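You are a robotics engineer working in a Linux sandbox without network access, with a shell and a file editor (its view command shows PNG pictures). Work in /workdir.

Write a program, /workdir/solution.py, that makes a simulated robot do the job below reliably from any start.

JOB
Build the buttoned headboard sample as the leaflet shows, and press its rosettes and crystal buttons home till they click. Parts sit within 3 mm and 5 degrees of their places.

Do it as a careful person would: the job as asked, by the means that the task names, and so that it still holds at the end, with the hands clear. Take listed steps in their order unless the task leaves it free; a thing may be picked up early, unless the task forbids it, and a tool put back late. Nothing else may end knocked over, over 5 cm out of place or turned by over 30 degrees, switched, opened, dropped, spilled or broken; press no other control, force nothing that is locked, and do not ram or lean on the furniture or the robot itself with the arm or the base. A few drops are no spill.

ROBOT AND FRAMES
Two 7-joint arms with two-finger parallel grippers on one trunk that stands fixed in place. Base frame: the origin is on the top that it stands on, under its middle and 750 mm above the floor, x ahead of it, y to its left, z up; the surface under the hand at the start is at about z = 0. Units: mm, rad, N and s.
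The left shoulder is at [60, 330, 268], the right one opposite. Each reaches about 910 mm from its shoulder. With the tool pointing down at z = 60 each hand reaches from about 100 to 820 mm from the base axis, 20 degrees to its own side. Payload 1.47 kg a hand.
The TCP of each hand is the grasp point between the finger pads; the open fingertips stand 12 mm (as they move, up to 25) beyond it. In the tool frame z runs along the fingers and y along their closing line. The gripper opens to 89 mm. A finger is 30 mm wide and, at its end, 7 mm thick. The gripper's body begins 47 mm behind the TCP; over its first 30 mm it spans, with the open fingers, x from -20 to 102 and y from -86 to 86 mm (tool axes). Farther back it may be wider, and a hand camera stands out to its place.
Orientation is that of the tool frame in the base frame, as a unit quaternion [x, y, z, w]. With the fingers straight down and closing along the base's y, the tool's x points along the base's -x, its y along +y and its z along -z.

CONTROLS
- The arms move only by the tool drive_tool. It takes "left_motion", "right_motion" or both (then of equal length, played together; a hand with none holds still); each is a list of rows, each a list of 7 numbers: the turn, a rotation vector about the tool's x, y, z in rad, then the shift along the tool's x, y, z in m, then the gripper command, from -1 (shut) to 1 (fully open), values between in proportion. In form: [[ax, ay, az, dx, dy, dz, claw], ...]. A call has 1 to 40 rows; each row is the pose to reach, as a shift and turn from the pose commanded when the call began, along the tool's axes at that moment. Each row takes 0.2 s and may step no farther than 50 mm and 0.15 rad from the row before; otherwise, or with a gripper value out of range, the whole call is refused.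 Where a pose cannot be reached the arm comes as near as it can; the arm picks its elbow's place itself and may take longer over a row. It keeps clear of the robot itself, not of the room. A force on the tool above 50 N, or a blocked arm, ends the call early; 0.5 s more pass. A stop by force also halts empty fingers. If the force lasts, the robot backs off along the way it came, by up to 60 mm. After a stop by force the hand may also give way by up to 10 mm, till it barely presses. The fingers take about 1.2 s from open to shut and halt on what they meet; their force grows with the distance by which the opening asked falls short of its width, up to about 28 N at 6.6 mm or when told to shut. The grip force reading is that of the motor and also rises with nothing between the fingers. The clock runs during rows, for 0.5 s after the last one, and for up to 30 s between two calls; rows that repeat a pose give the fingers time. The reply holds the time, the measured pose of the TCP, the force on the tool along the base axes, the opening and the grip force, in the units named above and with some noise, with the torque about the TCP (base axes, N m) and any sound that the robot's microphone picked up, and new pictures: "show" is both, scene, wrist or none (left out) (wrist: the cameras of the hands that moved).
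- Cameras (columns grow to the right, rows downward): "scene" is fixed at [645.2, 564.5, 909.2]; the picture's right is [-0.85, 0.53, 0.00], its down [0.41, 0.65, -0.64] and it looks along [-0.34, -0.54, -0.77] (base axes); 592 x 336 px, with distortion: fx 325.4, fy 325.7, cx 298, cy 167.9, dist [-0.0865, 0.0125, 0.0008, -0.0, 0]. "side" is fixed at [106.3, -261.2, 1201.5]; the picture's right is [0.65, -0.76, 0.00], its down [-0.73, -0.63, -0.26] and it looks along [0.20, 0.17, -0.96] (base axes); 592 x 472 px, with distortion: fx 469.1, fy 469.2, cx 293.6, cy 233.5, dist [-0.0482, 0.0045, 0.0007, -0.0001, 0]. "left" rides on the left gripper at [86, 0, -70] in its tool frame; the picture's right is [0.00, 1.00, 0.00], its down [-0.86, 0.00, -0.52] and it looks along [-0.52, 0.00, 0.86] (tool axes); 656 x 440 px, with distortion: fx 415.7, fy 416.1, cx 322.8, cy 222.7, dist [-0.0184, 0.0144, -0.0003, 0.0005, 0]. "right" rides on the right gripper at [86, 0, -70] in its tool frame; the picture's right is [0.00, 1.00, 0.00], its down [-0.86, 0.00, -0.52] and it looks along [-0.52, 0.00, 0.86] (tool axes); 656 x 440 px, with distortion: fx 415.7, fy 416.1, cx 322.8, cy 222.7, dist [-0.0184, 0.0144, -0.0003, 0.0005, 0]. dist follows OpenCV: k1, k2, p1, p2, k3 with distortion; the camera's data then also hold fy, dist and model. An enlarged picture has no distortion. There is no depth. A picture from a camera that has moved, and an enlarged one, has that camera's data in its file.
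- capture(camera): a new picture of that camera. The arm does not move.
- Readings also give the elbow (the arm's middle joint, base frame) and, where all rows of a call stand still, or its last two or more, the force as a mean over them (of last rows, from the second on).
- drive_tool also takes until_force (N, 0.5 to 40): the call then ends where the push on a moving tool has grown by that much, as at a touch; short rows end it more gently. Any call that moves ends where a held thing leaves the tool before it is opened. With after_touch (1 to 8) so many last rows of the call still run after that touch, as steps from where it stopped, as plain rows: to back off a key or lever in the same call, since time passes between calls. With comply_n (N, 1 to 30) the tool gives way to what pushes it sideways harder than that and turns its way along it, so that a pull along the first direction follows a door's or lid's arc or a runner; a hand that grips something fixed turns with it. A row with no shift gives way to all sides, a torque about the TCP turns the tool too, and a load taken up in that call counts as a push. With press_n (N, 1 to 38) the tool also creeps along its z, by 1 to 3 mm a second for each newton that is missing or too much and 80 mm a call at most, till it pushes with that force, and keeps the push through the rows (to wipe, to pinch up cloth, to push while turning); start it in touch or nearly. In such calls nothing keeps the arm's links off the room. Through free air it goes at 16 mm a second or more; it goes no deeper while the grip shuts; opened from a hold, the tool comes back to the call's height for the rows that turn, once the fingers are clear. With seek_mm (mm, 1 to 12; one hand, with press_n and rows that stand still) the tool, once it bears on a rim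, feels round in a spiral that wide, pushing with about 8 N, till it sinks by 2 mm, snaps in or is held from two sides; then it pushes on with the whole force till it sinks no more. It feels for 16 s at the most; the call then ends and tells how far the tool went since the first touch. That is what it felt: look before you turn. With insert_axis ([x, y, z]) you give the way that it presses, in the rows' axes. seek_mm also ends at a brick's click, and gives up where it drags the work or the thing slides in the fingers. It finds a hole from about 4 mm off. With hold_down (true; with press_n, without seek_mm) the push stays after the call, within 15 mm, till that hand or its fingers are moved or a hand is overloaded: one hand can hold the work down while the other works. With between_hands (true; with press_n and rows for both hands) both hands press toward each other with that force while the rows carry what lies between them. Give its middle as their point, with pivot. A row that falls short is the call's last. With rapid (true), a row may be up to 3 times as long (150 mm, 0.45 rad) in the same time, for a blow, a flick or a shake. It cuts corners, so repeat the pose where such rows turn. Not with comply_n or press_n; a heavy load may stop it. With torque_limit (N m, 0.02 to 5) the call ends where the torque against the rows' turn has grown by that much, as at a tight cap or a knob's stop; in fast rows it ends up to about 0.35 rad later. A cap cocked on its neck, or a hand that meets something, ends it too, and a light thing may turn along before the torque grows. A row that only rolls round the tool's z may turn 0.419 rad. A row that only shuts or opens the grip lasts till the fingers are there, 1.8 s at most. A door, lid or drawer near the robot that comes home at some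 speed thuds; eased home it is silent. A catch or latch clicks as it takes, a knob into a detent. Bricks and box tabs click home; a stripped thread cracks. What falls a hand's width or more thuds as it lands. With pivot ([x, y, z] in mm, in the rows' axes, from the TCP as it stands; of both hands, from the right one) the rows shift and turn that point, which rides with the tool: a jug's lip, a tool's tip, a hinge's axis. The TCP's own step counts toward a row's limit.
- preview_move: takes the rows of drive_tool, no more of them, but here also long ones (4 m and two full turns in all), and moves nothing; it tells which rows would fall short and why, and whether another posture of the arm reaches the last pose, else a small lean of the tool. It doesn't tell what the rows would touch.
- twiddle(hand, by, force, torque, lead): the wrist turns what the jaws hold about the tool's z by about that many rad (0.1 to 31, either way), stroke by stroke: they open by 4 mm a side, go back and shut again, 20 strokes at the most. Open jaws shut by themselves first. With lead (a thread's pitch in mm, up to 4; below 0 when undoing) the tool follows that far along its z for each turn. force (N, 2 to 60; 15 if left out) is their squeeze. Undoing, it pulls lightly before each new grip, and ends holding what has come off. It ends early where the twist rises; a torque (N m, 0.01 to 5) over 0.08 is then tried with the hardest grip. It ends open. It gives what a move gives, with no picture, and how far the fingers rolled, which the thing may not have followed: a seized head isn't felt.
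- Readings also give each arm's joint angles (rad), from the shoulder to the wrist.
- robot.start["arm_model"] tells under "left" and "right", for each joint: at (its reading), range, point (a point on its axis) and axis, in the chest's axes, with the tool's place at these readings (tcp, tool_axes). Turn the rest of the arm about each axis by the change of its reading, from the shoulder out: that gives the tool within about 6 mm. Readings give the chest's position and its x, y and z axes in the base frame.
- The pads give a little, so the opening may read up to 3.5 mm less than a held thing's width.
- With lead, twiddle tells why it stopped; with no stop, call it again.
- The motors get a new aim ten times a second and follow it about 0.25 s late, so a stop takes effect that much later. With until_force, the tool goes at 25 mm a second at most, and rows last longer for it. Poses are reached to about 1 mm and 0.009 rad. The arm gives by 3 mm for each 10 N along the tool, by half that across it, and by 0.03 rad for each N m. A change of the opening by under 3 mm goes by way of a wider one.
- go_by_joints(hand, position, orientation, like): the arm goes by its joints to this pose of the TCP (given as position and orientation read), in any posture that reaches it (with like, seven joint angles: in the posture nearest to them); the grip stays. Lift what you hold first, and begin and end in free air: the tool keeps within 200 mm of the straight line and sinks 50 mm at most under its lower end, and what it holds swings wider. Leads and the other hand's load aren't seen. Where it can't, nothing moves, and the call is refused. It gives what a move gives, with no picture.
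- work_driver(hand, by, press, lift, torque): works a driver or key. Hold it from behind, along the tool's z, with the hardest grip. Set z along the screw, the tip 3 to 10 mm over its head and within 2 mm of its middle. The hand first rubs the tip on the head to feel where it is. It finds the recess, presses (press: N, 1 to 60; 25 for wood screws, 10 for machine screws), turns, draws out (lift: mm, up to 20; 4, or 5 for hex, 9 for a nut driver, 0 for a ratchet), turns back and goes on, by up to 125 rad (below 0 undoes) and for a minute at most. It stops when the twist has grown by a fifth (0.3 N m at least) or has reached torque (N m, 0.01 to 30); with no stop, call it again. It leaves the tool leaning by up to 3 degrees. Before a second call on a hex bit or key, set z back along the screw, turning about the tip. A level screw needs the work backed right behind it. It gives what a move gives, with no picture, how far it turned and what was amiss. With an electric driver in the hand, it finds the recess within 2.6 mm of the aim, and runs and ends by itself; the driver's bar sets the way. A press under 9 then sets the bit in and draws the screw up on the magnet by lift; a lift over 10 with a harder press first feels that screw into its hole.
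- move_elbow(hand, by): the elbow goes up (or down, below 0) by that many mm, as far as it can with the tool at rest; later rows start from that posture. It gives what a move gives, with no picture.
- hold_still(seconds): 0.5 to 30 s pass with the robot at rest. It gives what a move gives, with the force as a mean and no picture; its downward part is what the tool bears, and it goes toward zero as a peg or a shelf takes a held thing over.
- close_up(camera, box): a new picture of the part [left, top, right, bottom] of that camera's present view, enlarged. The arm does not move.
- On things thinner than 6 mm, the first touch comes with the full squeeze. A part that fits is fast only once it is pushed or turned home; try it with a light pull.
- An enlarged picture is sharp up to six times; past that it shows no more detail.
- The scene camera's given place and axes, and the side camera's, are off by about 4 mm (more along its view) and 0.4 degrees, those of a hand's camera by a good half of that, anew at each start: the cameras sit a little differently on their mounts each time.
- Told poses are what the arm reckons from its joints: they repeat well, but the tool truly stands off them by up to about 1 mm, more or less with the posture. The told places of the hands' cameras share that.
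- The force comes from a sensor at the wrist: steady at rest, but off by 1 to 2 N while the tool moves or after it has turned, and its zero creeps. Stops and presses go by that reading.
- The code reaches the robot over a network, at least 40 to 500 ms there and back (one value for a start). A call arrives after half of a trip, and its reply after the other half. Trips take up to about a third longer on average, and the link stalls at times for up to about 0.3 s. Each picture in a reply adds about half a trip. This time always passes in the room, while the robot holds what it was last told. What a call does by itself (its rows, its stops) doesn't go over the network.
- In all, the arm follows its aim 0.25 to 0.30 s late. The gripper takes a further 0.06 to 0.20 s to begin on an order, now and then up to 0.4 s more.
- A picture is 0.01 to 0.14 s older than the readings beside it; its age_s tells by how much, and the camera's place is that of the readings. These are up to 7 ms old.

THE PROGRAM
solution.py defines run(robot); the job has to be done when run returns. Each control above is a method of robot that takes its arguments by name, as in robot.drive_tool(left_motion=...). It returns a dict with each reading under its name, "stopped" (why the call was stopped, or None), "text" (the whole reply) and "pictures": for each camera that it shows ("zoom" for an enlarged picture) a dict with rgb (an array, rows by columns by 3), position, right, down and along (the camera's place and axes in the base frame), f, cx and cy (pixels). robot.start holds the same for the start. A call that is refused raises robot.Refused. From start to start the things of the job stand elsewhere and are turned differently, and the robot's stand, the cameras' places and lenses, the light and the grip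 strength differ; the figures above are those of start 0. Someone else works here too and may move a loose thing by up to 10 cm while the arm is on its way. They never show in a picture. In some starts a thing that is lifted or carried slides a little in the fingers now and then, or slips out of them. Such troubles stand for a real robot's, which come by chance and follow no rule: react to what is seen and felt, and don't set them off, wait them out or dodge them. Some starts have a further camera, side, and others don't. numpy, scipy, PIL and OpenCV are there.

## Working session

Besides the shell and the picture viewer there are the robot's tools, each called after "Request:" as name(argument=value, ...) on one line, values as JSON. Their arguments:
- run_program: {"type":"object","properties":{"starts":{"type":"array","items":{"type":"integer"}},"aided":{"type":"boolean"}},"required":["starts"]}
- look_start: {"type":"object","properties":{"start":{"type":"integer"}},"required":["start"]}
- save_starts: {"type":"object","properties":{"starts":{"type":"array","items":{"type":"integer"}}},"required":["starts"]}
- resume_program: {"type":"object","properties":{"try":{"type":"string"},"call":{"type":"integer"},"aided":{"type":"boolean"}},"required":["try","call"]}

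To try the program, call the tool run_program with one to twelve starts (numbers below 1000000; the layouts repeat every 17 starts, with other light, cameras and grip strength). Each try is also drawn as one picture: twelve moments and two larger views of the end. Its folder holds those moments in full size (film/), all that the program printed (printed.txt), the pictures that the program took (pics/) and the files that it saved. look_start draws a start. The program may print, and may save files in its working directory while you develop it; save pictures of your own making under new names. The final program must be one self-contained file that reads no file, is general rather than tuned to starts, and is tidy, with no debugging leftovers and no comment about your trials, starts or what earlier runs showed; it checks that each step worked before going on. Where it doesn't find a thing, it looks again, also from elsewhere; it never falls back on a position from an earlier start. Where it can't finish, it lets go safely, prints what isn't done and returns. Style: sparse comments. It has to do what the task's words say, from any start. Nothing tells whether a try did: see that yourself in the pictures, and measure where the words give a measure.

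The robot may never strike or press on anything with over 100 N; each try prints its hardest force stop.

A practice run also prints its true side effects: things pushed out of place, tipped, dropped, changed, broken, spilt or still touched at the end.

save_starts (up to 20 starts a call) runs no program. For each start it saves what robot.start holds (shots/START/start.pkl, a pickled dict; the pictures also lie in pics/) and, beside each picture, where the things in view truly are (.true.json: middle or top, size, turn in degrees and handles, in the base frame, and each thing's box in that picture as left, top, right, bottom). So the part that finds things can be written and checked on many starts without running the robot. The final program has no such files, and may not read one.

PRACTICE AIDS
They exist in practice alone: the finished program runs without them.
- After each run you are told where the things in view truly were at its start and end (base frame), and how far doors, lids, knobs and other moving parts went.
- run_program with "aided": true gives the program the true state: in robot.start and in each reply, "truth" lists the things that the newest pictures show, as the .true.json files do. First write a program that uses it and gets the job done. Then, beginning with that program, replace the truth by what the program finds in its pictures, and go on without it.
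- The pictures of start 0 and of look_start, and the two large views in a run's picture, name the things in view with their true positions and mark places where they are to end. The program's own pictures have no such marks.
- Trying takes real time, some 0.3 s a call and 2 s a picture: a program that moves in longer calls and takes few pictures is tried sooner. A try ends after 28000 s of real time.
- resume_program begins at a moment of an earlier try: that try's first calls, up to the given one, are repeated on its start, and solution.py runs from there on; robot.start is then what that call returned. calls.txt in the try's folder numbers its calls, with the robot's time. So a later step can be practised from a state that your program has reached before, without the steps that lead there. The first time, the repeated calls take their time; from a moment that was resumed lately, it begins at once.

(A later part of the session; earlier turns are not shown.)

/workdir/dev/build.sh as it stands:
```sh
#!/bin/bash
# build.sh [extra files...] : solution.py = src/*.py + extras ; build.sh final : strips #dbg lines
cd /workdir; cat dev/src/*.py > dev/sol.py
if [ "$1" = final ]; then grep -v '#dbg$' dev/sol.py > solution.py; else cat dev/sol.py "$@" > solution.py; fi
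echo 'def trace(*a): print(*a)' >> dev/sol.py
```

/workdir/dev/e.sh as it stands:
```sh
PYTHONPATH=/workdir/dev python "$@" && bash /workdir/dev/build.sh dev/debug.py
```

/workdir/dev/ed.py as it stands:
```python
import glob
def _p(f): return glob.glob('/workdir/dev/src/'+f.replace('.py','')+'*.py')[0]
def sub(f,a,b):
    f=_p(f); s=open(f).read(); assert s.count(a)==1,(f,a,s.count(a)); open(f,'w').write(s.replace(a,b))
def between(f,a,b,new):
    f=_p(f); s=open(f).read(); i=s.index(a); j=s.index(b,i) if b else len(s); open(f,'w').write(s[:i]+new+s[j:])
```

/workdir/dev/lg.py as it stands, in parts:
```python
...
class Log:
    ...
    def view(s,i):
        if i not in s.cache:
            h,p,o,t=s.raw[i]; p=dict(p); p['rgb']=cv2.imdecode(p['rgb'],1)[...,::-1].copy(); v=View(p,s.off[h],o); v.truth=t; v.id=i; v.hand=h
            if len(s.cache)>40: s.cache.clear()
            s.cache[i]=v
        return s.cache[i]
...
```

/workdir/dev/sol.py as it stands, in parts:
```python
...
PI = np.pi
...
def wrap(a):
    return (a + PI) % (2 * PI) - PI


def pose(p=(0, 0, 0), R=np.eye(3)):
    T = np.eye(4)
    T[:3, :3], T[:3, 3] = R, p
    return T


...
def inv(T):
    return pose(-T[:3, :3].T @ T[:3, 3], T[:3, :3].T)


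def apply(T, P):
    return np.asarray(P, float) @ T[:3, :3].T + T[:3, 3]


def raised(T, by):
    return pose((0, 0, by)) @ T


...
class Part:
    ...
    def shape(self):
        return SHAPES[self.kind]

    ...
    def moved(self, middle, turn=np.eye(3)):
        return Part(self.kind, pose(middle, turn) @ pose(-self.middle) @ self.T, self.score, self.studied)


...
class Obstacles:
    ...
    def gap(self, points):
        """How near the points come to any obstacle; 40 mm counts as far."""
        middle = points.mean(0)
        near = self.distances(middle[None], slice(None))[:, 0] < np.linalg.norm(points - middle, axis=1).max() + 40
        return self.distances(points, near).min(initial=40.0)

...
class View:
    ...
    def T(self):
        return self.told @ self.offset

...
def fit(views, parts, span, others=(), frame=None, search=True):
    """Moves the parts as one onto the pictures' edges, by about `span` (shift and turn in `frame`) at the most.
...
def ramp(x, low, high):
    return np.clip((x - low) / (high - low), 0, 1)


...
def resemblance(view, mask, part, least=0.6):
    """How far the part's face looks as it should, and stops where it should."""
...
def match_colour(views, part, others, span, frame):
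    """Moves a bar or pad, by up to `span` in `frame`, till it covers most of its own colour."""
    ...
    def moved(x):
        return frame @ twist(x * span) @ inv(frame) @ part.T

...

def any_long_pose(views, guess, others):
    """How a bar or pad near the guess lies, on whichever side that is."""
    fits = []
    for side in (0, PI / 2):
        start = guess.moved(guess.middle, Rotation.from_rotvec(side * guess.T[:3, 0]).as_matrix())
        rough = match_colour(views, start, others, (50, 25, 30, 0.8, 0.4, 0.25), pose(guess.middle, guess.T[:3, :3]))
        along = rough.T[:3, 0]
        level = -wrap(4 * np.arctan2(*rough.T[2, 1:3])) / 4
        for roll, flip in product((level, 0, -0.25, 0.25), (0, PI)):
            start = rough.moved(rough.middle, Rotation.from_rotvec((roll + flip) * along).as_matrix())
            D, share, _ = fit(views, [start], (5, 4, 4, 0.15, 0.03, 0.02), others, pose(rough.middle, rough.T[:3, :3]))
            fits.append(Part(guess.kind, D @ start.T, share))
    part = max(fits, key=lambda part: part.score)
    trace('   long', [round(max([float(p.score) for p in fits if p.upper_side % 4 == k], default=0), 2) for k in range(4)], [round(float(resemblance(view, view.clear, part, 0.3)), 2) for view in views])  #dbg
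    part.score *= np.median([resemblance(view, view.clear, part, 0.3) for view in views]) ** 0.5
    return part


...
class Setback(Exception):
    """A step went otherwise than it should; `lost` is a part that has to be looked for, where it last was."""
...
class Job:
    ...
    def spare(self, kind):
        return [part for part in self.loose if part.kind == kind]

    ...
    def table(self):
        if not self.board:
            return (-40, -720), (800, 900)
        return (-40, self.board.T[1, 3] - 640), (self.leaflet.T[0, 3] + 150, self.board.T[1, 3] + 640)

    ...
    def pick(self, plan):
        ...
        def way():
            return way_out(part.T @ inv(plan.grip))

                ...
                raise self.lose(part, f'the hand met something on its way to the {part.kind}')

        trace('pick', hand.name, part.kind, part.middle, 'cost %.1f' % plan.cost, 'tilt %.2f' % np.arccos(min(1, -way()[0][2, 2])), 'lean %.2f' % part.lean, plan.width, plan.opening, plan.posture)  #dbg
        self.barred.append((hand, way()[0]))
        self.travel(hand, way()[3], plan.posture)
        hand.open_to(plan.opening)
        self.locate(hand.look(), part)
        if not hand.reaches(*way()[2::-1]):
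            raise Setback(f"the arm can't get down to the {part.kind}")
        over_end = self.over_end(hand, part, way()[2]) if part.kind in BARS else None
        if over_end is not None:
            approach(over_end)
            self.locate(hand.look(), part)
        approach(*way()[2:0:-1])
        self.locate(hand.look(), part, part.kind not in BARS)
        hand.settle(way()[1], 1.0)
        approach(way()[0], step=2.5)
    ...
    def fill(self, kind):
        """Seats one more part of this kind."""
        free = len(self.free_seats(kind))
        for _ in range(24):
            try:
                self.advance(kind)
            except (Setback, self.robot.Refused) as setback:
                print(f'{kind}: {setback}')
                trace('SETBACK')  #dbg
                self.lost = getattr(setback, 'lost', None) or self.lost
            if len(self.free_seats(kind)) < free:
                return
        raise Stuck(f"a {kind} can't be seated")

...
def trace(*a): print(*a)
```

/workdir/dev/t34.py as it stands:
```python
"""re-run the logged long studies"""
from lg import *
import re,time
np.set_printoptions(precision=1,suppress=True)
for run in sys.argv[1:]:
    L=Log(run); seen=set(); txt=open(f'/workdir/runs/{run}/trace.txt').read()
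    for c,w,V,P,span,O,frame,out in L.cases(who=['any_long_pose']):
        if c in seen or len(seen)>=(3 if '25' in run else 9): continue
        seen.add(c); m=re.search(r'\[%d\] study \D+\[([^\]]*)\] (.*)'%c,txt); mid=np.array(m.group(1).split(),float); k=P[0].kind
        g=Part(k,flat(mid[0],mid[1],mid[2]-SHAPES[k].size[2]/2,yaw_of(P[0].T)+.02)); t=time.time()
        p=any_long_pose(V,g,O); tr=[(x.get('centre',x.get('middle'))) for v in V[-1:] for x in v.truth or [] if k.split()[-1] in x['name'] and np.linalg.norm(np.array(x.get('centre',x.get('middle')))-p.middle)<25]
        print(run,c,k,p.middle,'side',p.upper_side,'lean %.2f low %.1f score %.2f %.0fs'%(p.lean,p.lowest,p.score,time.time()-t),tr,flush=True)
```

```bash
cd /workdir
sed -n '/^\[1133\] study/,/^\[1262\]/p' runs/024_start21/trace.txt | grep -v -E ' step |follow|refused|via' | cut -c1-200 | head -70; grep -E '^\[568\]' runs/024_start28/trace.txt | cut -c1-200; cd dev; python lg.py 024_start28 562 564 566 568 -full 2>&1 | tail -3
```

```text
[1133] study button [484.9 -31.3  52.2] 0.93 -> [485.7 -29.4  56.2] lean 0.24 low 16.4 score 0.77 True 4
[1133] pick right button [485.7 -29.4  56.2] cost 0.8 tilt 0.24 lean 0.24 30.0 46.0 [0.3 0.1 0.2 2.2 0.2 0.6 2.4]
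[1136] locate button [486.1 -29.2  55.9] moved [ 0.4  0.2 -0.2] score 0.27 alike 0.99 True
[1139] locate button [486.  -29.2  55.8] moved [-0.1 -0.1 -0.1] score 0.26 alike 0.99 True
[1140] at grasp [ 0.  -0.   0.5]
[1146] in hand button (array([0.1, 0.2, 0.1]), array([ 0.,  0., -0.]))
[1146] track [-0.   0.5  0.3] [-1.   4.2  0.8] share 0.70 n 1066
[1157] insert button off [-0.1 -1.6] height 3.8 release 3.7 False
[1164] HEARD snap
[1164] press height -0.1 True ['snap']
[1166] pick left button [ 214.  -111.1   15.5] cost 5.1 tilt 0.62 lean 1.22 30 46 [ 0.8 -0.1  0.1  2.4  0.9  0.8 -1.9]
[1170] locate button [ 213.7 -111.4   15.4] moved [-0.3 -0.4 -0. ] score 0.20 alike 0.65 True
[1173] locate button [ 215.9 -111.5   15.4] moved [ 2.2 -0.1 -0. ] score 0.19 alike 0.75 True
[1176] at grasp [ 0.1 -0.  -0.4]
[1182] in hand button (array([0.6, 0.4, 0.8]), array([-22.3, 124.8,  15.1]))
[1186] in hand button (array([ 0.1, -0.2,  0.1]), array([0., 0., 0.]))
[1186] track [-0.4 -0.8 -0.2] [ 1.1 -3.8  0.9] share 0.64 n 1399
[1193] insert button off [-0.4  0.3] height 12.3 release 11.9 False
[1201] press height 10.6 True []
[1203] press height 9.4 True []
button: the button isn't home
[1204] SETBACK
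[1216] survey 4
[1216] board again [0.1 1.1 0. ] share 0.66
[1216] suspects button [(array([409.5, -71.5,  40.2]), 0.96), (array([ 322.5, -125.5,   10.2]), 0.49), (array([580.5,  63.5,  52.2]), 0.47), (array([ 313.5, -185.5,   10.2]), 0.36)]
[1225]    round [408.  -72.7  46.8] lean 0 match 0.242 share 0.65
[1225]    round [407.5 -72.4  46.7] lean 16 match 0.178 share 0.56
[1225]    round [407.7 -72.8  46.7] lean 14 match 0.188 share 0.60
[1225] study button [409.5 -71.5  40.2] 0.98 -> [408.  -72.7  46.8] lean 0.00 low 6.6 score 0.80 True 4
[1231] track [ 0.  -0.7  0.3] [-2.5  1.3 -0.8] share 0.66 n 1115
[1234] HEARD snap
[1234] press height -0.4 True ['snap']
[1236] pick left button [153.7  62.8  40.2] cost 0.1 tilt 0.00 lean 0.00 30.0 46.0 [ 1.1 -0.6  0.1  2.8  0.1  1.   2.7]
[1239] locate button [152.7  63.3  40.2] moved [-1.1  0.5 -0. ] score 0.22 alike 1.00 True
[1242] locate button [152.5  62.9  40.2] moved [-0.1 -0.4 -0. ] score 0.23 alike 0.99 True
[1243] at grasp [-0.7 -0.  -1.1]
[1249] in hand button (array([0.1, 0. , 0.1]), array([ 0., -0.,  0.]))
[1249] track [0.1 0.1 0. ] [ 3.9  1.  -1.8] share 0.63 n 1433
[1254] insert button off [-0.   0.3] height 2.4 release 2.5 False
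[1261] HEARD snap
[1261] press height -0.3 True ['snap']
[1263] pick left button [ 158.5 -208.    40.2] cost 2.5 tilt 0.00 lean 0.00 30.0 46.0 [ 1.1  0.3  0.3  1.8 -0.1  1.  -2.7]
button: no free way
[1264] SETBACK
[1264] pick right button [ 158.5 -208.    40.2] cost 2.6 tilt 0.30 lean 0.00 30.0 46.0 [ 0.8 -0.8  0.   2.8  0.1  1.4  0.2]
[1268] locate button [ 158.  -206.8   40.2] moved [-0.5  1.2 -0.1] score 0.24 alike 1.00 True
[1271] locate button [ 158.6 -206.5   40.2] moved [0.6 0.3 0.1] score 0.21 alike 0.96 True
[1272] at grasp [ 0.7 -0.2 -0.2]
[1278] in hand button (array([0.2, 0.2, 0.2]), array([0., 0., 0.]))
[1278] track [ 0.  -0.1 -0.5] [ 2.1  6.1 -1.6] share 0.71 n 1559
[1289] insert button off [1.2 0.9] height 8.9 release 8.7 False
[1296] HEARD snap
[1296] press height -0.1 True ['snap']
The headboard is built.
cpu 299
[568]    long [0.77, 0.69, 0.8, 0.44] [1.0, 1.0, 1.0, 1.0]
[568] study teal pad [447.1 170.9  30.5] 0.90 -> [447.8 168.2  24. ] lean 3.14 low 11.1 score 0.80 True 4
```

View /workdir/dev/m.png

```text
read_image /workdir/dev/m.png failed: ret.returncode=1, ret.stderr=b'convert: the picture is 1500x5100 pixels; each side may be at most 4096\n'
```

```bash
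cd /workdir/dev; cat > /tmp/e1.py <<'EOF'
from ed import *
between('f_', 'def any_long_pose(', '''    part = max(fits, key=lambda part: part.score)
    trace('   long\'''', '''def any_long_pose(views, guess, others):
    """How a bar or pad near the guess lies, on whichever side that is."""
    board, fits = Obstacles([other for other in others if other.kind == 'board']), []

    def sunk(part):
        return max(0, -part.lowest, -board.gap(apply(part.T, part.shape.points)))

    for side in (0, PI / 2):
        start = guess.moved(guess.middle, Rotation.from_rotvec(side * guess.T[:3, 0]).as_matrix())
        rough = match_colour(views, start, others, (50, 25, 30, 0.8, 0.4, 0.25), pose(guess.middle, guess.T[:3, :3]))
        along = rough.T[:3, 0]
        level = -wrap(4 * np.arctan2(*rough.T[2, 1:3])) / 4
        for roll, flip in product((level, 0, -0.25, 0.25), (0, PI)):
            start = rough.moved(rough.middle, Rotation.from_rotvec((roll + flip) * along).as_matrix())
            start.T = raised(start.T, sunk(start))
            D, share, _ = fit(views, [start], (5, 4, 4, 0.15, 0.03, 0.02), others, pose(start.middle, rough.T[:3, :3]))
            fits.append(Part(guess.kind, D @ start.T))
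            fits[-1].score = share - 0.04 * max(0, sunk(fits[-1]) - 2)
''')
sub('j_', '''        areas, views, tried = [] if self.spare(kind) else [self.table()] * 2, [], []''', '''        areas, views, tried = [self.table()] * (1 if self.spare(kind) else 2), [], []''')
sub('j_', '''and, if no other is left, all over the table."""''', '''and then all over the table."""''')
sub('j_', '''        grip = inv(hand.T) @ part.T
''', '''        if np.linalg.norm((hand.T - way()[0])[:3, 3]) > 4:
            raise Setback(f"the arm can't get down to the {part.kind}")
        grip = inv(hand.T) @ part.T
''')
sub('j_', 'for _ in range(24):', 'for _ in range(50):')
EOF
bash e.sh /tmp/e1.py; sed -i "s/if c in seen or len(seen)>=(3 if '25' in run else 9)/if c in seen or len(seen)>=(3 if '021_start25' in run else 9)/" t34.py
(python t34.py 024_start28 024_start25 024_start29 023_start2 022_start0 022_start8 > /tmp/a.txt 2>&1 &  python t34.py 021_start21 021_start25 021_start26 021_start28 021_start29 024_start21 > /tmp/b.txt 2>&1; wait); paste -d' ' - - < /tmp/a.txt | cut -c1-230;  paste -d' ' - - < /tmp/b.txt | cut -c1-230
```

```text
   long [0.8, 0.42, 0.69, 0] [1.0, 1.0, 0.98, 1.0] 024_start28 236 rail [ 350.3 -198.2    8.6] side 0 lean 0.01 low -0.7 score 0.80 2s [[351.0, -198.0, 9.0]]
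   long [0.79, 0.32, 0.52, 0.34] [1.0, 1.0, 1.0, 1.0] 024_start28 568 teal pad [447.6 170.7  31. ] side 0 lean 0.04 low 17.3 score 0.79 2s [[449.0, 170.0, 31.0]]
   long [0.75, 0, 0.71, 0.35] [1.0, 1.0, 1.0, 1.0] 024_start25 119 stile [ 450.1 -340.     9.6] side 0 lean 0.00 low 0.2 score 0.75 2s [[450.0, -340.0, 9.0]]
   long [0.71, 0.48, 0.64, 0.35] [0.88, 0.8, 1.0, 0.81] 024_start25 194 stile [ 483.7 -219.7   49. ] side 0 lean 0.36 low 18.4 score 0.65 2s [[485.0, -220.0, 49.0]]
   long [0.62, 0.19, 0.56, 0.16] [1.0, 1.0, 1.0, 1.0] 024_start25 311 rail [ 460.1 -596.9    8.8] side 0 lean 0.06 low -1.5 score 0.62 2s [[460.0, -597.0, 9.0]]
   long [0.76, 0.36, 0.74, 0] [0.94, 0.67, 0.68, 0.68] 024_start29 129 stile [431.5 -81.   27.1] side 0 lean 0.02 low 17.6 score 0.63 2s [[432.0, -81.0, 27.0]]
   long [0.74, 0.3, 0.61, 0.32] [0.59, 0.68, 0.74, 1.0] 024_start29 199 stile [ 436.8 -184.2    8.8] side 0 lean 0.01 low -0.6 score 0.62 2s [[437.0, -185.0, 9.0]]
   long [0.7, 0.4, 0.65, 0.33] [1.0, 1.0, 1.0, 1.0] 024_start29 386 rail [ 413.7 -441.2    9. ] side 0 lean 0.01 low -0.4 score 0.70 2s [[414.0, -441.0, 9.0]]
   long [0.8, 0.41, 0.47, 0.25] [1.0, 1.0, 1.0, 1.0] 024_start29 601 teal pad [ 363.9 -305.1   13.4] side 0 lean 0.01 low 0.6 score 0.80 2s [[364.0, -305.0, 13.0]]
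   long [0.7, 0, 0.39, 0.16] [1.0, 1.0, 1.0, 1.0] 024_start29 640 pink pad [435.9 472.8  13.2] side 0 lean 0.02 low 0.2 score 0.70 2s [[436.0, 474.0, 13.0]]
   long [0.62, 0.33, 0.73, 0.34] [1.0, 1.0, 1.0, 1.0] 023_start2 124 teal pad [388.4 -74.5  30.5] side 2 lean 3.14 low 17.9 score 0.73 2s [[388.0, -75.0, 31.0]]
   long [0.76, 0.25, 0.66, 0] [1.0, 1.0, 1.0, 1.0] 023_start2 175 teal pad [264.5 -82.7  44.7] side 0 lean 0.24 low 12.0 score 0.76 2s [[264.0, -83.0, 45.0]]
   long [0.65, 0.49, 0.88, 0.5] [1.0, 1.0, 1.0, 1.0] 022_start0 133 stile [539.1 398.6   9.3] side -2 lean 3.14 low 0.0 score 0.88 2s [[539.0, 398.0, 9.0]]
   long [0.7, 0.33, 0.58, 0.33] [0.99, 1.0, 0.98, 1.0] 022_start0 187 stile [ 199.8 -562.3    8.6] side 0 lean 0.02 low -1.1 score 0.70 2s [[200.0, -563.0, 9.0]]
   long [0.68, 0.33, 0.83, 0.16] [0.99, 1.0, 1.0, 1.0] 022_start8 128 teal pad [202.6 104.2  12.4] side 2 lean 3.13 low -0.5 score 0.83 2s []
   long [0.8, 0, 0.47, 0.29] [1.0, 1.0, 1.0, 1.0] 022_start8 182 teal pad [201.  103.6  12.9] side 0 lean 0.00 low 0.4 score 0.80 2s [[201.0, 104.0, 13.0]]
   long [0.38, 0.83, 0, 0.69] [1.0, 1.0, 0.96, 1.0] 021_start21 207 rail [ 451.9 -376.4   15.6] side 1 lean 1.57 low -0.5 score 0.83 2s [[452.0, -377.0, 16.0]]
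   long [0.5, 0.39, 0.71, 0.3] [1.0, 0.98, 0.98, 0.99] 021_start25 118 stile [ 447.  -382.     8.7] side 2 lean 3.12 low -1.0 score 0.70 3s [[448.0, -382.0, 9.0]]
   long [0.7, 0.51, 0.6, 0.43] [0.5, 0.53, 0.49, 0.89] 021_start25 192 stile [ 482.5 -234.6   52.4] side 0 lean 0.06 low 36.0 score 0.51 3s [[484.0, -235.0, 53.0]]
   long [0.67, 0.27, 0.62, 0.22] [1.0, 1.0, 1.0, 1.0] 021_start25 344 rail [ 542.6 -388.1    9. ] side 0 lean 0.00 low -0.1 score 0.67 2s [[543.0, -388.0, 9.0]]
   long [0.52, 0.68, 0.6, 0.81] [1.0, 0.98, 0.71, 0.74] 021_start26 121 stile [ 435.4 -240.4   16.7] side -1 lean 1.57 low 0.4 score 0.75 2s [[435.0, -240.0, 16.0]]
   long [0.69, 0.55, 0.6, 0.51] [0.31, 0.24, 0.55, 0.27] 021_start26 129 stile [274.8 -32.7  15.5] side 0 lean 0.09 low 4.6 score 0.37 3s []
   long [0.27, 0.29, 0.29, 0.26] [0.18, 0.5, 0.45, 0.27] 021_start26 137 stile [ 280.6 -117.4   25.5] side 2 lean 2.96 low 2.6 score 0.17 3s []
   long [0.45, 0.64, 0.47, 0.83] [1.0, 0.99, 0.85, 0.92] 021_start26 175 stile [ 435.  -240.5   16. ] side -1 lean 1.57 low -0.2 score 0.82 3s [[435.0, -240.0, 16.0]]
   long [0.85, 0.36, 0.7, 0.29] [0.31, 0.26, 0.51, 0.33] 021_start26 183 stile [274.5 -38.3  14. ] side 0 lean 0.09 low 0.5 score 0.48 3s []
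   long [0.82, 0.64, 0.58, 0.7] [0.48, 0.21, 0.32, 0.24] 021_start26 191 stile [274.1 -55.1  12. ] side 0 lean 0.06 low -1.1 score 0.43 3s []
   long [0.79, 0.37, 0.72, 0.35] [1.0, 1.0, 1.0, 0.99] 021_start28 217 rail [ 349.7 -196.4    8.9] side 0 lean 0.01 low -0.4 score 0.79 3s [[350.0, -196.0, 9.0]]
   long [0.65, 0.08, 0.5, 0] [1.0, 1.0, 1.0, 1.0] 021_start28 489 teal pad [450.4 224.8  31.4] side 0 lean 0.01 low 18.2 score 0.65 2s [[449.0, 225.0, 31.0]]
   long [0.77, 0.31, 0.74, 0] [0.94, 0.63, 0.68, 0.67] 021_start29 131 stile [433.6 -83.6  26.9] side 0 lean 0.01 low 17.5 score 0.64 2s [[434.0, -84.0, 27.0]]
   long [0.72, 0.24, 0.6, 0.31] [0.59, 0.7, 1.0, 0.74] 021_start29 205 stile [ 440.  -184.5    9. ] side 0 lean 0.00 low -0.5 score 0.61 2s [[440.0, -185.0, 9.0]]
   long [0.27, 0.79, 0.33, 0.67] [0.24, 0.33, 0.41, 0.23] 024_start21 149 stile [282.5  47.1  18.6] side 1 lean 0.93 low 0.3 score 0.42 3s []
   long [0.32, 0.35, 0.34, 0.34] [0.21, 0.17, 0.16, 0.4] 024_start21 157 stile [277.5 -14.1  24.2] side 1 lean 1.31 low -2.0 score 0.15 3s []
   long [0.75, 0.62, 0.46, 0.77] [0.38, 0.24, 0.19, 0.38] 024_start21 165 stile [281.6  23.1  17.7] side -1 lean 0.98 low -1.1 score 0.43 3s []
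   long [0.1, 0.22, 0.04, 0.23] [0.0, 0.03, 0.04, 0.0] 024_start21 173 stile [417.5 142.7  55.9] side -1 lean 1.50 low 0.6 score 0.03 4s []
   long [0.43, 0.88, 0.45, 0.67] [1.0, 0.9, 1.0, 0.88] 024_start21 227 stile [ 486.8 -223.9   15.9] side 1 lean 1.57 low -0.3 score 0.86 3s [[487.0, -224.0, 16.0]]
   long [0.81, 0.36, 0.67, 0.34] [0.93, 1.0, 0.99, 1.0] 024_start21 286 stile [ 460.6 -226.3    8.8] side 0 lean 0.00 low -0.4 score 0.81 2s [[461.0, -227.0, 9.0]]
   long [0.79, 0.46, 0.7, 0] [1.0, 1.0, 1.0, 0.99] 024_start21 360 rail [ 374.1 -315.     9.2] side 0 lean 0.02 low -0.3 score 0.79 3s [[374.0, -315.0, 9.0]]
   long [0.82, 0, 0.48, 0.29] [1.0, 1.0, 1.0, 1.0] 024_start21 743 pink pad [ 391.9 -276.    13. ] side 0 lean 0.01 low 0.2 score 0.82 2s [[392.0, -276.0, 13.0]]
   long [0.79, 0.43, 0.4, 0.26] [1.0, 1.0, 1.0, 1.0] 024_start21 898 teal pad [508.  264.2  13.1] side 0 lean 0.01 low 0.2 score 0.79 3s [[508.0, 264.0, 13.0]]
```

```bash
cd /workdir/dev; cat > /tmp/e1.py <<'EOF'
from ed import *
sub('f_', '''    part.score *= np.median([resemblance(view, view.clear, part, 0.3) for view in views]) ** 0.5''', '''    part.score *= ramp(np.median([resemblance(view, view.clear, part, 0.3) for view in views]), 0.15, 0.7)''')
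EOF
bash e.sh /tmp/e1.py; bash build.sh dev/debug.py dev/x_slip.py
```

```text
(no output)
```

Request:
run_program(starts=[17,22,30,31,32,33], aided=true)

```text
start 17: the program ran to its end; ended at 2309 s after 1043 calls; force stops 0; side effects: none; picture: runs/025_start17/film.png
truly, at the start (base frame, mm): plywood backboard middle [479.0, -83.0, 24.0], turned -89.0 degrees; short stile middle [442.0, -285.0, 9.0], turned -3.0 degrees; long rail middle [436.0, -424.0, 9.0], turned -1.0 degrees; short stile middle [427.0, -358.0, 9.0], turned 9.0 degrees; long rail middle [434.0, -528.0, 9.0], turned -171.0 degrees; pink velvet pad middle [347.0, 173.0, 13.0], turned -5.0 degrees; teal velvet pad middle [258.0, 198.0, 13.0], turned -2.0 degrees; teal velvet pad middle [444.0, 176.0, 13.0], turned -4.0 degrees; pink velvet pad middle [552.0, 171.0, 13.0], turned 2.0 degrees; corner rosette middle [367.0, 300.0, 9.0], turned -26.0 degrees; corner rosette middle [633.0, 211.0, 9.0], turned -122.0 degrees; corner rosette middle [450.0, 320.0, 9.0], turned 154.0 degrees; corner rosette middle [222.0, 374.0, 9.0], turned -35.0 degrees; crystal stud button middle [265.0, 74.0, 25.0], turned 54.0 degrees; crystal stud button middle [161.0, -13.0, 25.0], turned 102.0 degrees; crystal stud button middle [184.0, -280.0, 25.0], turned -139.0 degrees
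truly, at the end (base frame, mm): plywood backboard middle [479.0, -83.0, 24.0], turned -89.0 degrees; short stile middle [478.0, 47.0, 27.0], turned 1.0 degrees; long rail middle [380.0, -84.0, 27.0], turned 90.0 degrees; short stile middle [480.0, -212.0, 27.0], turned 1.0 degrees; long rail middle [578.0, -82.0, 27.0], turned -89.0 degrees; pink velvet pad middle [480.0, -168.0, 31.0], turned -89.0 degrees; teal velvet pad middle [478.0, -112.0, 31.0], turned -90.0 degrees; teal velvet pad middle [479.0, -55.0, 31.0], turned -89.0 degrees; pink velvet pad middle [479.0, 2.0, 31.0], turned 91.0 degrees; corner rosette middle [579.0, -211.0, 45.0], turned -115.0 degrees; corner rosette middle [576.0, 47.0, 45.0], turned -91.0 degrees; corner rosette middle [379.0, 45.0, 45.0], turned 124.0 degrees; corner rosette middle [381.0, -213.0, 45.0], turned -169.0 degrees; crystal stud button middle [516.0, 2.0, 31.0], turned 86.0 degrees; crystal stud button middle [441.0, -55.0, 31.0], turned 163.0 degrees; crystal stud button middle [442.0, -168.0, 31.0], turned 162.0 degrees

start 22: the program ran to its end; ended at 3266 s after 1406 calls; force stops 0; side effects: none; picture: runs/025_start22/film.png
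truly, at the start (base frame, mm): plywood backboard middle [454.0, 3.0, 24.0], turned -92.0 degrees; short stile middle [445.0, -195.0, 9.0], turned 0.0 degrees; long rail middle [260.0, -481.0, 9.0], turned -9.0 degrees; short stile middle [553.0, -311.0, 9.0], turned -169.0 degrees; long rail middle [386.0, -393.0, 9.0], turned 1.0 degrees; pink velvet pad middle [367.0, 275.0, 13.0], turned 0.0 degrees; teal velvet pad middle [458.0, 511.0, 13.0], turned 126.0 degrees; teal velvet pad middle [446.0, 316.0, 13.0], turned -179.0 degrees; pink velvet pad middle [660.0, 307.0, 13.0], turned -87.0 degrees; corner rosette middle [111.0, 187.0, 9.0], turned 154.0 degrees; corner rosette middle [549.0, 400.0, 9.0], turned -61.0 degrees; corner rosette middle [196.0, 369.0, 9.0], turned 163.0 degrees; corner rosette middle [221.0, 301.0, 9.0], turned -92.0 degrees; crystal stud button middle [217.0, -87.0, 25.0], turned 150.0 degrees; crystal stud button middle [326.0, -295.0, 25.0], turned 92.0 degrees; crystal stud button middle [189.0, -21.0, 25.0], turned -35.0 degrees
truly, at the end (base frame, mm): plywood backboard middle [455.0, 3.0, 24.0], turned -92.0 degrees; short stile middle [451.0, -126.0, 27.0], turned -2.0 degrees; long rail middle [355.0, 6.0, 27.0], turned 88.0 degrees; short stile middle [459.0, 133.0, 27.0], turned 178.0 degrees; long rail middle [554.0, 0.0, 27.0], turned 88.0 degrees; pink velvet pad middle [367.0, 275.0, 13.0], turned 0.0 degrees; teal velvet pad middle [458.0, 511.0, 13.0], turned 126.0 degrees; teal velvet pad middle [446.0, 316.0, 13.0], turned -179.0 degrees; pink velvet pad middle [660.0, 307.0, 13.0], turned -87.0 degrees; corner rosette middle [360.0, 135.0, 45.0], turned 136.0 degrees; corner rosette middle [557.0, 129.0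, 45.0], turned -34.0 degrees; corner rosette middle [352.0, -123.0, 45.0], turned -48.0 degrees; corner rosette middle [517.0, 101.0, 27.0], turned -154.0 degrees; crystal stud button middle [217.0, -87.0, 25.0], turned 150.0 degrees; crystal stud button middle [326.0, -295.0, 25.0], turned 92.0 degrees; crystal stud button middle [137.0, -73.0, 25.0], turned -55.0 degrees

start 30: the program ran to its end; ended at 2780 s after 1219 calls; force stops 0; side effects: none; picture: runs/025_start30/film.png
truly, at the start (base frame, mm): plywood backboard middle [449.0, 22.0, 24.0], turned -86.0 degrees; short stile middle [467.0, -168.0, 9.0], turned 1.0 degrees; long rail middle [443.0, -329.0, 9.0], turned 0.0 degrees; short stile middle [464.0, -253.0, 9.0], turned -3.0 degrees; long rail middle [352.0, -389.0, 9.0], turned -5.0 degrees; pink velvet pad middle [610.0, 500.0, 13.0], turned -139.0 degrees; teal velvet pad middle [255.0, 393.0, 13.0], turned -101.0 degrees; teal velvet pad middle [470.0, 306.0, 13.0], turned -4.0 degrees; pink velvet pad middle [601.0, 291.0, 13.0], turned 91.0 degrees; corner rosette middle [261.0, 287.0, 9.0], turned 83.0 degrees; corner rosette middle [190.0, 198.0, 9.0], turned -95.0 degrees; corner rosette middle [581.0, 351.0, 9.0], turned -89.0 degrees; corner rosette middle [342.0, 516.0, 9.0], turned -69.0 degrees; crystal stud button middle [179.0, 43.0, 25.0], turned -175.0 degrees; crystal stud button middle [389.0, 344.0, 25.0], turned -71.0 degrees; crystal stud button middle [183.0, 111.0, 25.0], turned 53.0 degrees
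truly, at the end (base frame, mm): plywood backboard middle [449.0, 22.0, 24.0], turned -86.0 degrees; short stile middle [440.0, 151.0, 27.0], turned 4.0 degrees; long rail middle [548.0, 28.0, 27.0], turned 94.0 degrees; short stile middle [459.0, -107.0, 27.0], turned 4.0 degrees; long rail middle [350.0, 14.0, 27.0], turned 94.0 degrees; pink velvet pad middle [442.0, 107.0, 31.0], turned 94.0 degrees; teal velvet pad middle [450.0, -8.0, 31.0], turned -86.0 degrees; teal velvet pad middle [446.0, 48.0, 31.0], turned -86.0 degrees; pink velvet pad middle [454.0, -63.0, 31.0], turned 94.0 degrees; corner rosette middle [341.0, 144.0, 45.0], turned 115.0 degrees; corner rosette middle [359.0, -114.0, 45.0], turned -89.0 degrees; corner rosette middle [539.0, 158.0, 45.0], turned -117.0 degrees; corner rosette middle [557.0, -100.0, 45.0], turned 89.0 degrees; crystal stud button middle [489.0, -4.0, 31.0], turned -83.0 degrees; crystal stud button middle [485.0, 53.0, 31.0], turned -132.0 degrees; crystal stud button middle [405.0, 104.0, 32.0], turned 22.0 degrees

start 31: the program ran to its end; ended at 3136 s after 1247 calls; force stops 0; side effects: none; picture: runs/025_start31/film.png
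truly, at the start (base frame, mm): plywood backboard middle [449.0, -1.0, 24.0], turned -83.0 degrees; short stile middle [445.0, -195.0, 9.0], turned 0.0 degrees; long rail middle [437.0, -330.0, 9.0], turned -4.0 degrees; short stile middle [432.0, -249.0, 9.0], turned 1.0 degrees; long rail middle [325.0, -473.0, 9.0], turned 173.0 degrees; pink velvet pad middle [363.0, 274.0, 13.0], turned 0.0 degrees; teal velvet pad middle [282.0, 264.0, 13.0], turned 5.0 degrees; teal velvet pad middle [459.0, 273.0, 13.0], turned 1.0 degrees; pink velvet pad middle [612.0, 447.0, 13.0], turned 108.0 degrees; corner rosette middle [322.0, 401.0, 9.0], turned 140.0 degrees; corner rosette middle [469.0, 460.0, 9.0], turned 51.0 degrees; corner rosette middle [645.0, 336.0, 9.0], turned 18.0 degrees; corner rosette middle [412.0, 453.0, 9.0], turned 113.0 degrees; crystal stud button middle [120.0, 118.0, 25.0], turned -102.0 degrees; crystal stud button middle [565.0, 239.0, 25.0], turned -177.0 degrees; crystal stud button middle [206.0, -35.0, 25.0], turned -30.0 degrees
truly, at the end (base frame, mm): plywood backboard middle [449.0, -1.0, 24.0], turned -83.0 degrees; short stile middle [465.0, -130.0, 27.0], turned 7.0 degrees; long rail middle [351.0, -13.0, 27.0], turned 97.0 degrees; short stile middle [434.0, 127.0, 27.0], turned 7.0 degrees; long rail middle [548.0, 11.0, 27.0], turned -83.0 degrees; pink velvet pad middle [439.0, 83.0, 31.0], turned -83.0 degrees; teal velvet pad middle [453.0, -29.0, 31.0], turned 97.0 degrees; teal velvet pad middle [446.0, 27.0, 31.0], turned 97.0 degrees; pink velvet pad middle [459.0, -85.0, 31.0], turned 97.0 degrees; corner rosette middle [563.0, -117.0, 45.0], turned -88.0 degrees; corner rosette middle [335.0, 115.0, 45.0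], turned -123.0 degrees; corner rosette middle [532.0, 139.0, 45.0], turned 19.0 degrees; corner rosette middle [367.0, -141.0, 45.0], turned 0.0 degrees; crystal stud button middle [401.0, 78.0, 31.0], turned -124.0 degrees; crystal stud button middle [476.0, 87.0, 31.0], turned 8.0 degrees; crystal stud button middle [422.0, -90.0, 31.0], turned -113.0 degrees

start 32: the program ran to its end; ended at 2394 s after 1107 calls; force stops 0; side effects: none; picture: runs/025_start32/film.png
truly, at the start (base frame, mm): plywood backboard middle [402.0, -45.0, 24.0], turned -91.0 degrees; short stile middle [384.0, -238.0, 9.0], turned 0.0 degrees; long rail middle [434.0, -549.0, 9.0], turned 157.0 degrees; short stile middle [521.0, -331.0, 9.0], turned 11.0 degrees; long rail middle [375.0, -440.0, 9.0], turned -2.0 degrees; pink velvet pad middle [310.0, 207.0, 13.0], turned -5.0 degrees; teal velvet pad middle [230.0, 225.0, 13.0], turned 0.0 degrees; teal velvet pad middle [438.0, 222.0, 13.0], turned -1.0 degrees; pink velvet pad middle [315.0, 427.0, 13.0], turned -96.0 degrees; corner rosette middle [187.0, 379.0, 9.0], turned -30.0 degrees; corner rosette middle [52.0, 139.0, 9.0], turned 161.0 degrees; corner rosette middle [624.0, 342.0, 9.0], turned 111.0 degrees; corner rosette middle [547.0, 353.0, 9.0], turned 37.0 degrees; crystal stud button middle [106.0, 125.0, 25.0], turned -89.0 degrees; crystal stud button middle [145.0, -181.0, 25.0], turned -126.0 degrees; crystal stud button middle [141.0, -253.0, 25.0], turned -14.0 degrees
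truly, at the end (base frame, mm): plywood backboard middle [403.0, -45.0, 24.0], turned -91.0 degrees; short stile middle [404.0, 84.0, 27.0], turned -1.0 degrees; long rail middle [502.0, -47.0, 27.0], turned -91.0 degrees; short stile middle [401.0, -175.0, 27.0], turned -1.0 degrees; long rail middle [303.0, -45.0, 27.0], turned 89.0 degrees; pink velvet pad middle [400.0, -130.0, 31.0], turned -90.0 degrees; teal velvet pad middle [401.0, -74.0, 31.0], turned 90.0 degrees; teal velvet pad middle [403.0, -17.0, 31.0], turned 89.0 degrees; pink velvet pad middle [404.0, 39.0, 31.0], turned -91.0 degrees; corner rosette middle [305.0, 85.0, 45.0], turned 149.0 degrees; corner rosette middle [302.0, -173.0, 45.0], turned -169.0 degrees; corner rosette middle [500.0, -175.0, 45.0], turned -99.0 degrees; corner rosette middle [503.0, 83.0, 45.0], turned 67.0 degrees; crystal stud button middle [441.0, 39.0, 31.0], turned -60.0 degrees; crystal stud button middle [364.0, -73.0, 31.0], turned -103.0 degrees; crystal stud button middle [440.0, -74.0, 31.0], turned 151.0 degrees

start 33: the program ran to its end; ended at 3229 s after 1402 calls; force stops 0; side effects: none; picture: runs/025_start33/film.png
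truly, at the start (base frame, mm): plywood backboard middle [443.0, 87.0, 24.0], turned -87.0 degrees; short stile middle [445.0, -95.0, 9.0], turned 0.0 degrees; long rail middle [493.0, -221.0, 9.0], turned -5.0 degrees; short stile middle [467.0, -156.0, 9.0], turned -180.0 degrees; long rail middle [506.0, -378.0, 9.0], turned 29.0 degrees; pink velvet pad middle [355.0, 359.0, 13.0], turned 6.0 degrees; teal velvet pad middle [218.0, 392.0, 13.0], turned 29.0 degrees; teal velvet pad middle [437.0, 349.0, 13.0], turned 2.0 degrees; pink velvet pad middle [563.0, 336.0, 13.0], turned 4.0 degrees; corner rosette middle [416.0, 516.0, 9.0], turned 101.0 degrees; corner rosette middle [520.0, 480.0, 9.0], turned 19.0 degrees; corner rosette middle [282.0, 552.0, 9.0], turned -27.0 degrees; corner rosette middle [409.0, 610.0, 9.0], turned -175.0 degrees; crystal stud button middle [164.0, 8.0, 25.0], turned -90.0 degrees; crystal stud button middle [280.0, 190.0, 31.0], turned 90.0 degrees; crystal stud button middle [187.0, 150.0, 25.0], turned -117.0 degrees
truly, at the end (base frame, mm): plywood backboard middle [443.0, 86.0, 24.0], turned -87.0 degrees; short stile middle [437.0, 216.0, 27.0], turned 3.0 degrees; long rail middle [542.0, 91.0, 27.0], turned 93.0 degrees; short stile middle [449.0, -43.0, 27.0], turned -177.0 degrees; long rail middle [344.0, 82.0, 27.0], turned 93.0 degrees; pink velvet pad middle [440.0, 171.0, 31.0], turned 92.0 degrees; teal velvet pad middle [444.0, 59.0, 31.0], turned -87.0 degrees; teal velvet pad middle [442.0, 115.0, 31.0], turned 93.0 degrees; pink velvet pad middle [448.0, 2.0, 31.0], turned 93.0 degrees; corner rosette middle [350.0, -47.0, 45.0], turned -3.0 degrees; corner rosette middle [536.0, 220.0, 45.0], turned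 -170.0 degrees; corner rosette middle [338.0, 211.0, 45.0], turned -55.0 degrees; corner rosette middle [548.0, -38.0, 45.0], turned 9.0 degrees; crystal stud button middle [409.0, 0.0, 31.0], turned -25.0 degrees; crystal stud button middle [401.0, 169.0, 31.0], turned -27.0 degrees; crystal stud button middle [479.0, 116.0, 31.0], turned -173.0 degrees
```

```bash
cd /workdir; for s in 17 30 31 32 33; do echo "=== $s"; grep -E 'FORCED|sweep|swept|meeting|taken|Stopped|seated|built|cpu|^[a-z ]+: ' runs/025_start$s/trace.txt | grep -v 'slipped out' | cut -c1-110 | uniq -c | head -30; done; echo "=== 22"; grep -E 'FORCED|study|sweep|swept|meeting|taken|set down|Stopped|seated|built|cpu|^[a-z ]+: ' runs/025_start22/trace.txt | cut -c1-150 | head -70
```

```text
=== 17
      1 stile: the stile isn't as it was
      1 [189] FORCED DROP rail [ 435.7 -425.1  159.6] f 0.00
      1 [435] FORCED DROP rosette [243.1 369.2 159.9] f 0.00
      1 [581] FORCED DROP pink pad [478.4   2.2 159.6] f 1.00
      1 [678] FORCED DROP teal pad [257.6 197.5 159.6] f 0.00
      1 [914] FORCED DROP button [278.7  49.3 167.6] f 0.36
      1 The headboard is built.
      1 cpu 209
=== 30
      1 [165] FORCED DROP rail [ 351.4 -389.4  160.4] f 0.00
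      1 [266] FORCED DROP rosette [341.6 143.3 159.9] f 1.00
      1 [329] FORCED DROP rosette [546.2 175.4 159.8] f 0.90
      1 [548] FORCED DROP button [332.3 114.2 172.5] f 0.60
      1 [708] FORCED DROP button [391.6  51.7 160.8] f 0.93
      1 [741] FORCED DROP button [354.5 257.  160.4] f 0.00
      1 button: the button isn't as it was
      1 [1041] sweep left [421.8  76.2  53.3] [453.7  70.6  77.9] [-118.2   20.8    0. ]
      1 [1045] swept [444.7  72.8  78.8] stopped in row 4 (left hand): the force on the tool changed by as much as was
      1 [1066] sweep left [417.7  76.4  51.9] [450.   71.8  78.2] [-99.   13.9   0. ]
      1 [1072] swept [443.7  72.3  79.2] stopped in row 4 (left hand): the force on the tool changed by as much as was
      1 [1093] sweep left [415.2  77.   51.9] [447.7  72.4  79. ] [-99.   13.9   0. ]
      1 [1099] swept [441.8  72.8  80. ] stopped in row 3 (left hand): the force on the tool changed by as much as was
      1 [1120] sweep left [410.4  80.8  52.4] [442.2  70.3  79.4] [-99.   13.9   0. ]
      1 [1126] swept [434.8  72.2  79.4] stopped in row 4 (left hand): the force on the tool changed by as much as was
      1 The headboard is built.
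      1 cpu 487
=== 31
      1 [161] FORCED DROP stile [ 457.7 -148.9  156.9] f 0.67
      1 [241] FORCED DROP rail [ 475.7 -294.1  170.5] f 0.18
      1 rosette: the rosette isn't as it was
      1 [795] FORCED DROP button [222.8 102.2 164.8] f 0.10
      1 [828] FORCED DROP button [210.  -33.4 161.4] f 0.02
      1 [1029] sweep left [309.8  93.2  30.3] [306.1  59.7  58.8] [ -9.8 139.7   0. ]
      1 [1035] swept [295.6 199.5  59.4] None
      1 Stopped: no further button is to be found.
      1 Not seated: 1 x button
      1 cpu 555
=== 32
      1 [86] FORCED DROP stile [ 396.7 -204.6  162.4] f 0.57
      1 [129] meeting right [409.9 -79.5 320. ] [-0.  1.  0.] [ 1.1 -0.3 -1.   2.5  1.5  1.3 -0.8] [ 0.2 -0.4 -0.1  2.
      1 [136] taken 32.0 [0.1 0.  0.4] [ 0.  -0.3 -1.3]
      1 pink pad: the pink pad isn't as it was
      1 [672] FORCED DROP button [ 288.3 -337.1  163.2] f 0.04
      1 [840] FORCED DROP button [312.8 -85.4 168.6] f 0.81
      1 button: no free way
      1 [988] FORCED DROP button [ 145.6 -243.   160.3] f 1.00
      1 The headboard is built.
      1 cpu 319
=== 33
      1 stile: the stile isn't as it was
      1 [191] meeting left [410.4 -60.1 240. ] [ 0. -1.  0.] [0.2 0.1 0.2 2.4 1.9 1.3 2.1] [ 0.6 -0.1 -1.   2.7  1.2  
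      1 [193] meeting left [410.4  79.9 320. ] [ 0. -1.  0.] [ 1.1 -0.3 -1.   2.5  1.5  1.3  2.4] [ 0.2 -0.4 -0.1  2.7
      1 [200] taken 31.9 [ 0.1 -0.4  0.7] [-2.2  3.9  0.8]
      1 stile: the stile isn't as it was
      1 [377] FORCED DROP rosette [533.6 219.2 160.2] f 1.00
      1 [510] FORCED DROP rosette [350.5 -46.6 159.7] f 1.00
      1 [718] FORCED DROP rosette [415.3 515.2 160. ] f 0.00
      1 [912] FORCED DROP teal pad [437.4 348.1 159.8] f 0.00
      1 [1037] FORCED DROP button [278.6 189.6 159.8] f 0.00
      1 button: the button isn't as it was
      1 [1198] FORCED DROP button [482.4  59.3 159.8] f 1.00
      1 The headboard is built.
      1 cpu 363
=== 22
[134] FORCED DROP stile [ 551.4 -311.7  159.9] f 0.00
stile: the stile slipped out
[160] study stile [ 549.7 -313.7    9. ] 0.96 -> [ 551.8 -311.8    8.7] lean 0.02 low -1.0 score 0.70 True 4
[313] FORCED DROP rosette [476.1 101.5 232.8] f 0.56
rosette: the rosette slipped out
[333] study rosette [483.1  98.4  27. ] 0.69 -> [485.1 100.4  27.4] lean 0.01 low 18.3 score 0.68 True 4
rosette: the fingers missed the rosette
[365] study rosette [481.6 100.1  27. ] 0.66 -> [484.6 101.4  27.7] lean 0.00 low 18.6 score 0.70 True 4
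rosette: the fingers missed the rosette
[393] study rosette [484.6 101.1  27. ] 0.69 -> [486.3 102.   27.1] lean 0.00 low 18.1 score 0.62 True 4
rosette: the fingers missed the rosette
[421] study rosette [486.6  99.   27. ] 0.69 -> [487.7 102.   27.2] lean 0.01 low 18.1 score 0.67 True 4
rosette: the fingers missed the rosette
[451] study rosette [487.3 101.6  27. ] 0.69 -> [487.9 102.1  27.3] lean 0.01 low 18.2 score 0.66 True 4
rosette: the fingers missed the rosette
[482] study rosette [488.5  98.9  27. ] 0.68 -> [491.  101.3  27.6] lean 0.00 low 18.6 score 0.70 True 4
rosette: the fingers missed the rosette
[512] study rosette [493.9  98.1  27. ] 0.66 -> [491.3 101.4  27.7] lean 0.01 low 18.6 score 0.70 True 4
rosette: the fingers missed the rosette
[541] study rosette [491.6 102.   27. ] 0.69 -> [491.8 102.1  27.3] lean 0.01 low 18.1 score 0.67 True 4
rosette: the fingers missed the rosette
[573] study rosette [491.4 100.9  27. ] 0.68 -> [492.5 101.4  27.6] lean 0.01 low 18.5 score 0.68 True 4
rosette: the fingers missed the rosette
[602] study rosette [495.7 101.8  27. ] 0.69 -> [496.1 101.8  27.4] lean 0.01 low 18.3 score 0.65 True 4
rosette: the fingers missed the rosette
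[632] study rosette [495.7 101.5  27. ] 0.70 -> [496.3 102.   27.4] lean 0.01 low 18.3 score 0.65 True 4
rosette: the fingers missed the rosette
[661] study rosette [496.3 101.3  27. ] 0.70 -> [497.8 101.9  27.2] lean 0.00 low 18.2 score 0.66 True 4
[673] FORCED DROP rosette [201.7  -6.2 229.8] f 0.48
rosette: the rosette slipped out
[695] study rosette [92.3 81.1  9. ] 0.94 -> [90.6 80.3  9.5] lean 3.13 low 0.5 score 0.74 True 4
rosette: no free way
[711] set down rosette [271.7 359.   54. ] lean 1.54 slant 1.14
[734] study rosette [277.7 359.    9. ] 0.94 -> [278.3 358.3  13.1] lean 1.55 low -1.0 score 0.47 True 4
[750] set down rosette [272.7 212.1  50.6] lean 0.41 slant 0.65
[775] study rosette [269.7 206.1   9. ] 1.00 -> [272.2 205.9   9.6] lean 0.01 low 0.5 score 0.71 True 4
rosette: the fingers missed the rosette
[864] study rosette [498.2 101.6  27. ] 0.69 -> [498.  102.   27.3] lean 0.00 low 18.3 score 0.66 True 4
rosette: the fingers missed the rosette
[893] study rosette [498.4 101.4  27. ] 0.70 -> [499.5 101.9  27.3] lean 0.00 low 18.3 score 0.69 True 4
rosette: the fingers missed the rosette
[923] study rosette [502.1 100.6  27. ] 0.67 -> [500.5 101.9  27.2] lean 0.01 low 18.1 score 0.65 True 4
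rosette: the fingers missed the rosette
[951] study rosette [500.5  98.9  27. ] 0.69 -> [499.8 101.9  27.5] lean 0.01 low 18.4 score 0.68 True 4
rosette: the fingers missed the rosette
[980] study rosette [499.6  98.5  27. ] 0.67 -> [500.6 101.8  27.3] lean 0.00 low 18.2 score 0.70 True 4
rosette: the fingers missed the rosette
[1008] study rosette [503.6  99.   27. ] 0.68 -> [502.  101.8  27.4] lean 0.01 low 18.3 score 0.67 True 4
rosette: the fingers missed the rosette
[1038] study rosette [504.7 101.3  27. ] 0.67 -> [504.3 101.8  27.2] lean 0.00 low 18.1 score 0.65 True 4
rosette: the fingers missed the rosette
[1067] study rosette [504.2 100.6  27. ] 0.67 -> [504.6 101.8  27.5] lean 0.01 low 18.4 score 0.66 True 4
rosette: the fingers missed the rosette
[1097] study rosette [505.2  98.7  27. ] 0.68 -> [505.6 101.6  27.4] lean 0.00 low 18.4 score 0.70 True 4
rosette: the fingers missed the rosette
[1129] study rosette [503.   98.7  27. ] 0.69 -> [505.7 100.9  27.6] lean 0.01 low 18.5 score 0.69 True 4
rosette: the fingers missed the rosette
[1159] study rosette [508.7 100.6  27. ] 0.65 -> [506.2 100.9  27.5] lean 0.00 low 18.4 score 0.70 True 4
rosette: the fingers missed the rosette
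[1189] study rosette [503.3  98.3  27. ] 0.69 -> [506.9 100.9  27.7] lean 0.01 low 18.6 score 0.69 True 4
rosette: the fingers missed the rosette
[1220] study rosette [504.5  98.3  27. ] 0.68 -> [507.7 100.9  27.7] lean 0.01 low 18.6 score 0.70 True 4
rosette: the fingers missed the rosette
[1250] study rosette [510.8  97.7  27. ] 0.67 -> [509.2 100.9  27.6] lean 0.00 low 18.6 score 0.74 True 4
rosette: the fingers missed the rosette
[1281] study rosette [506.9  98.9  27. ] 0.68 -> [509.  100.8  27.7] lean 0.01 low 18.6 score 0.70 True 4
rosette: the fingers missed the rosette
[1312] study rosette [513.   98.6  27. ] 0.69 -> [511.9 100.9  27.8] lean 0.01 low 18.6 score 0.69 True 4
rosette: the fingers missed the rosette
[1342] study rosette [512.   97.4  27. ] 0.69 -> [513.  100.8  27.6] lean 0.01 low 18.5 score 0.75 True 4
```

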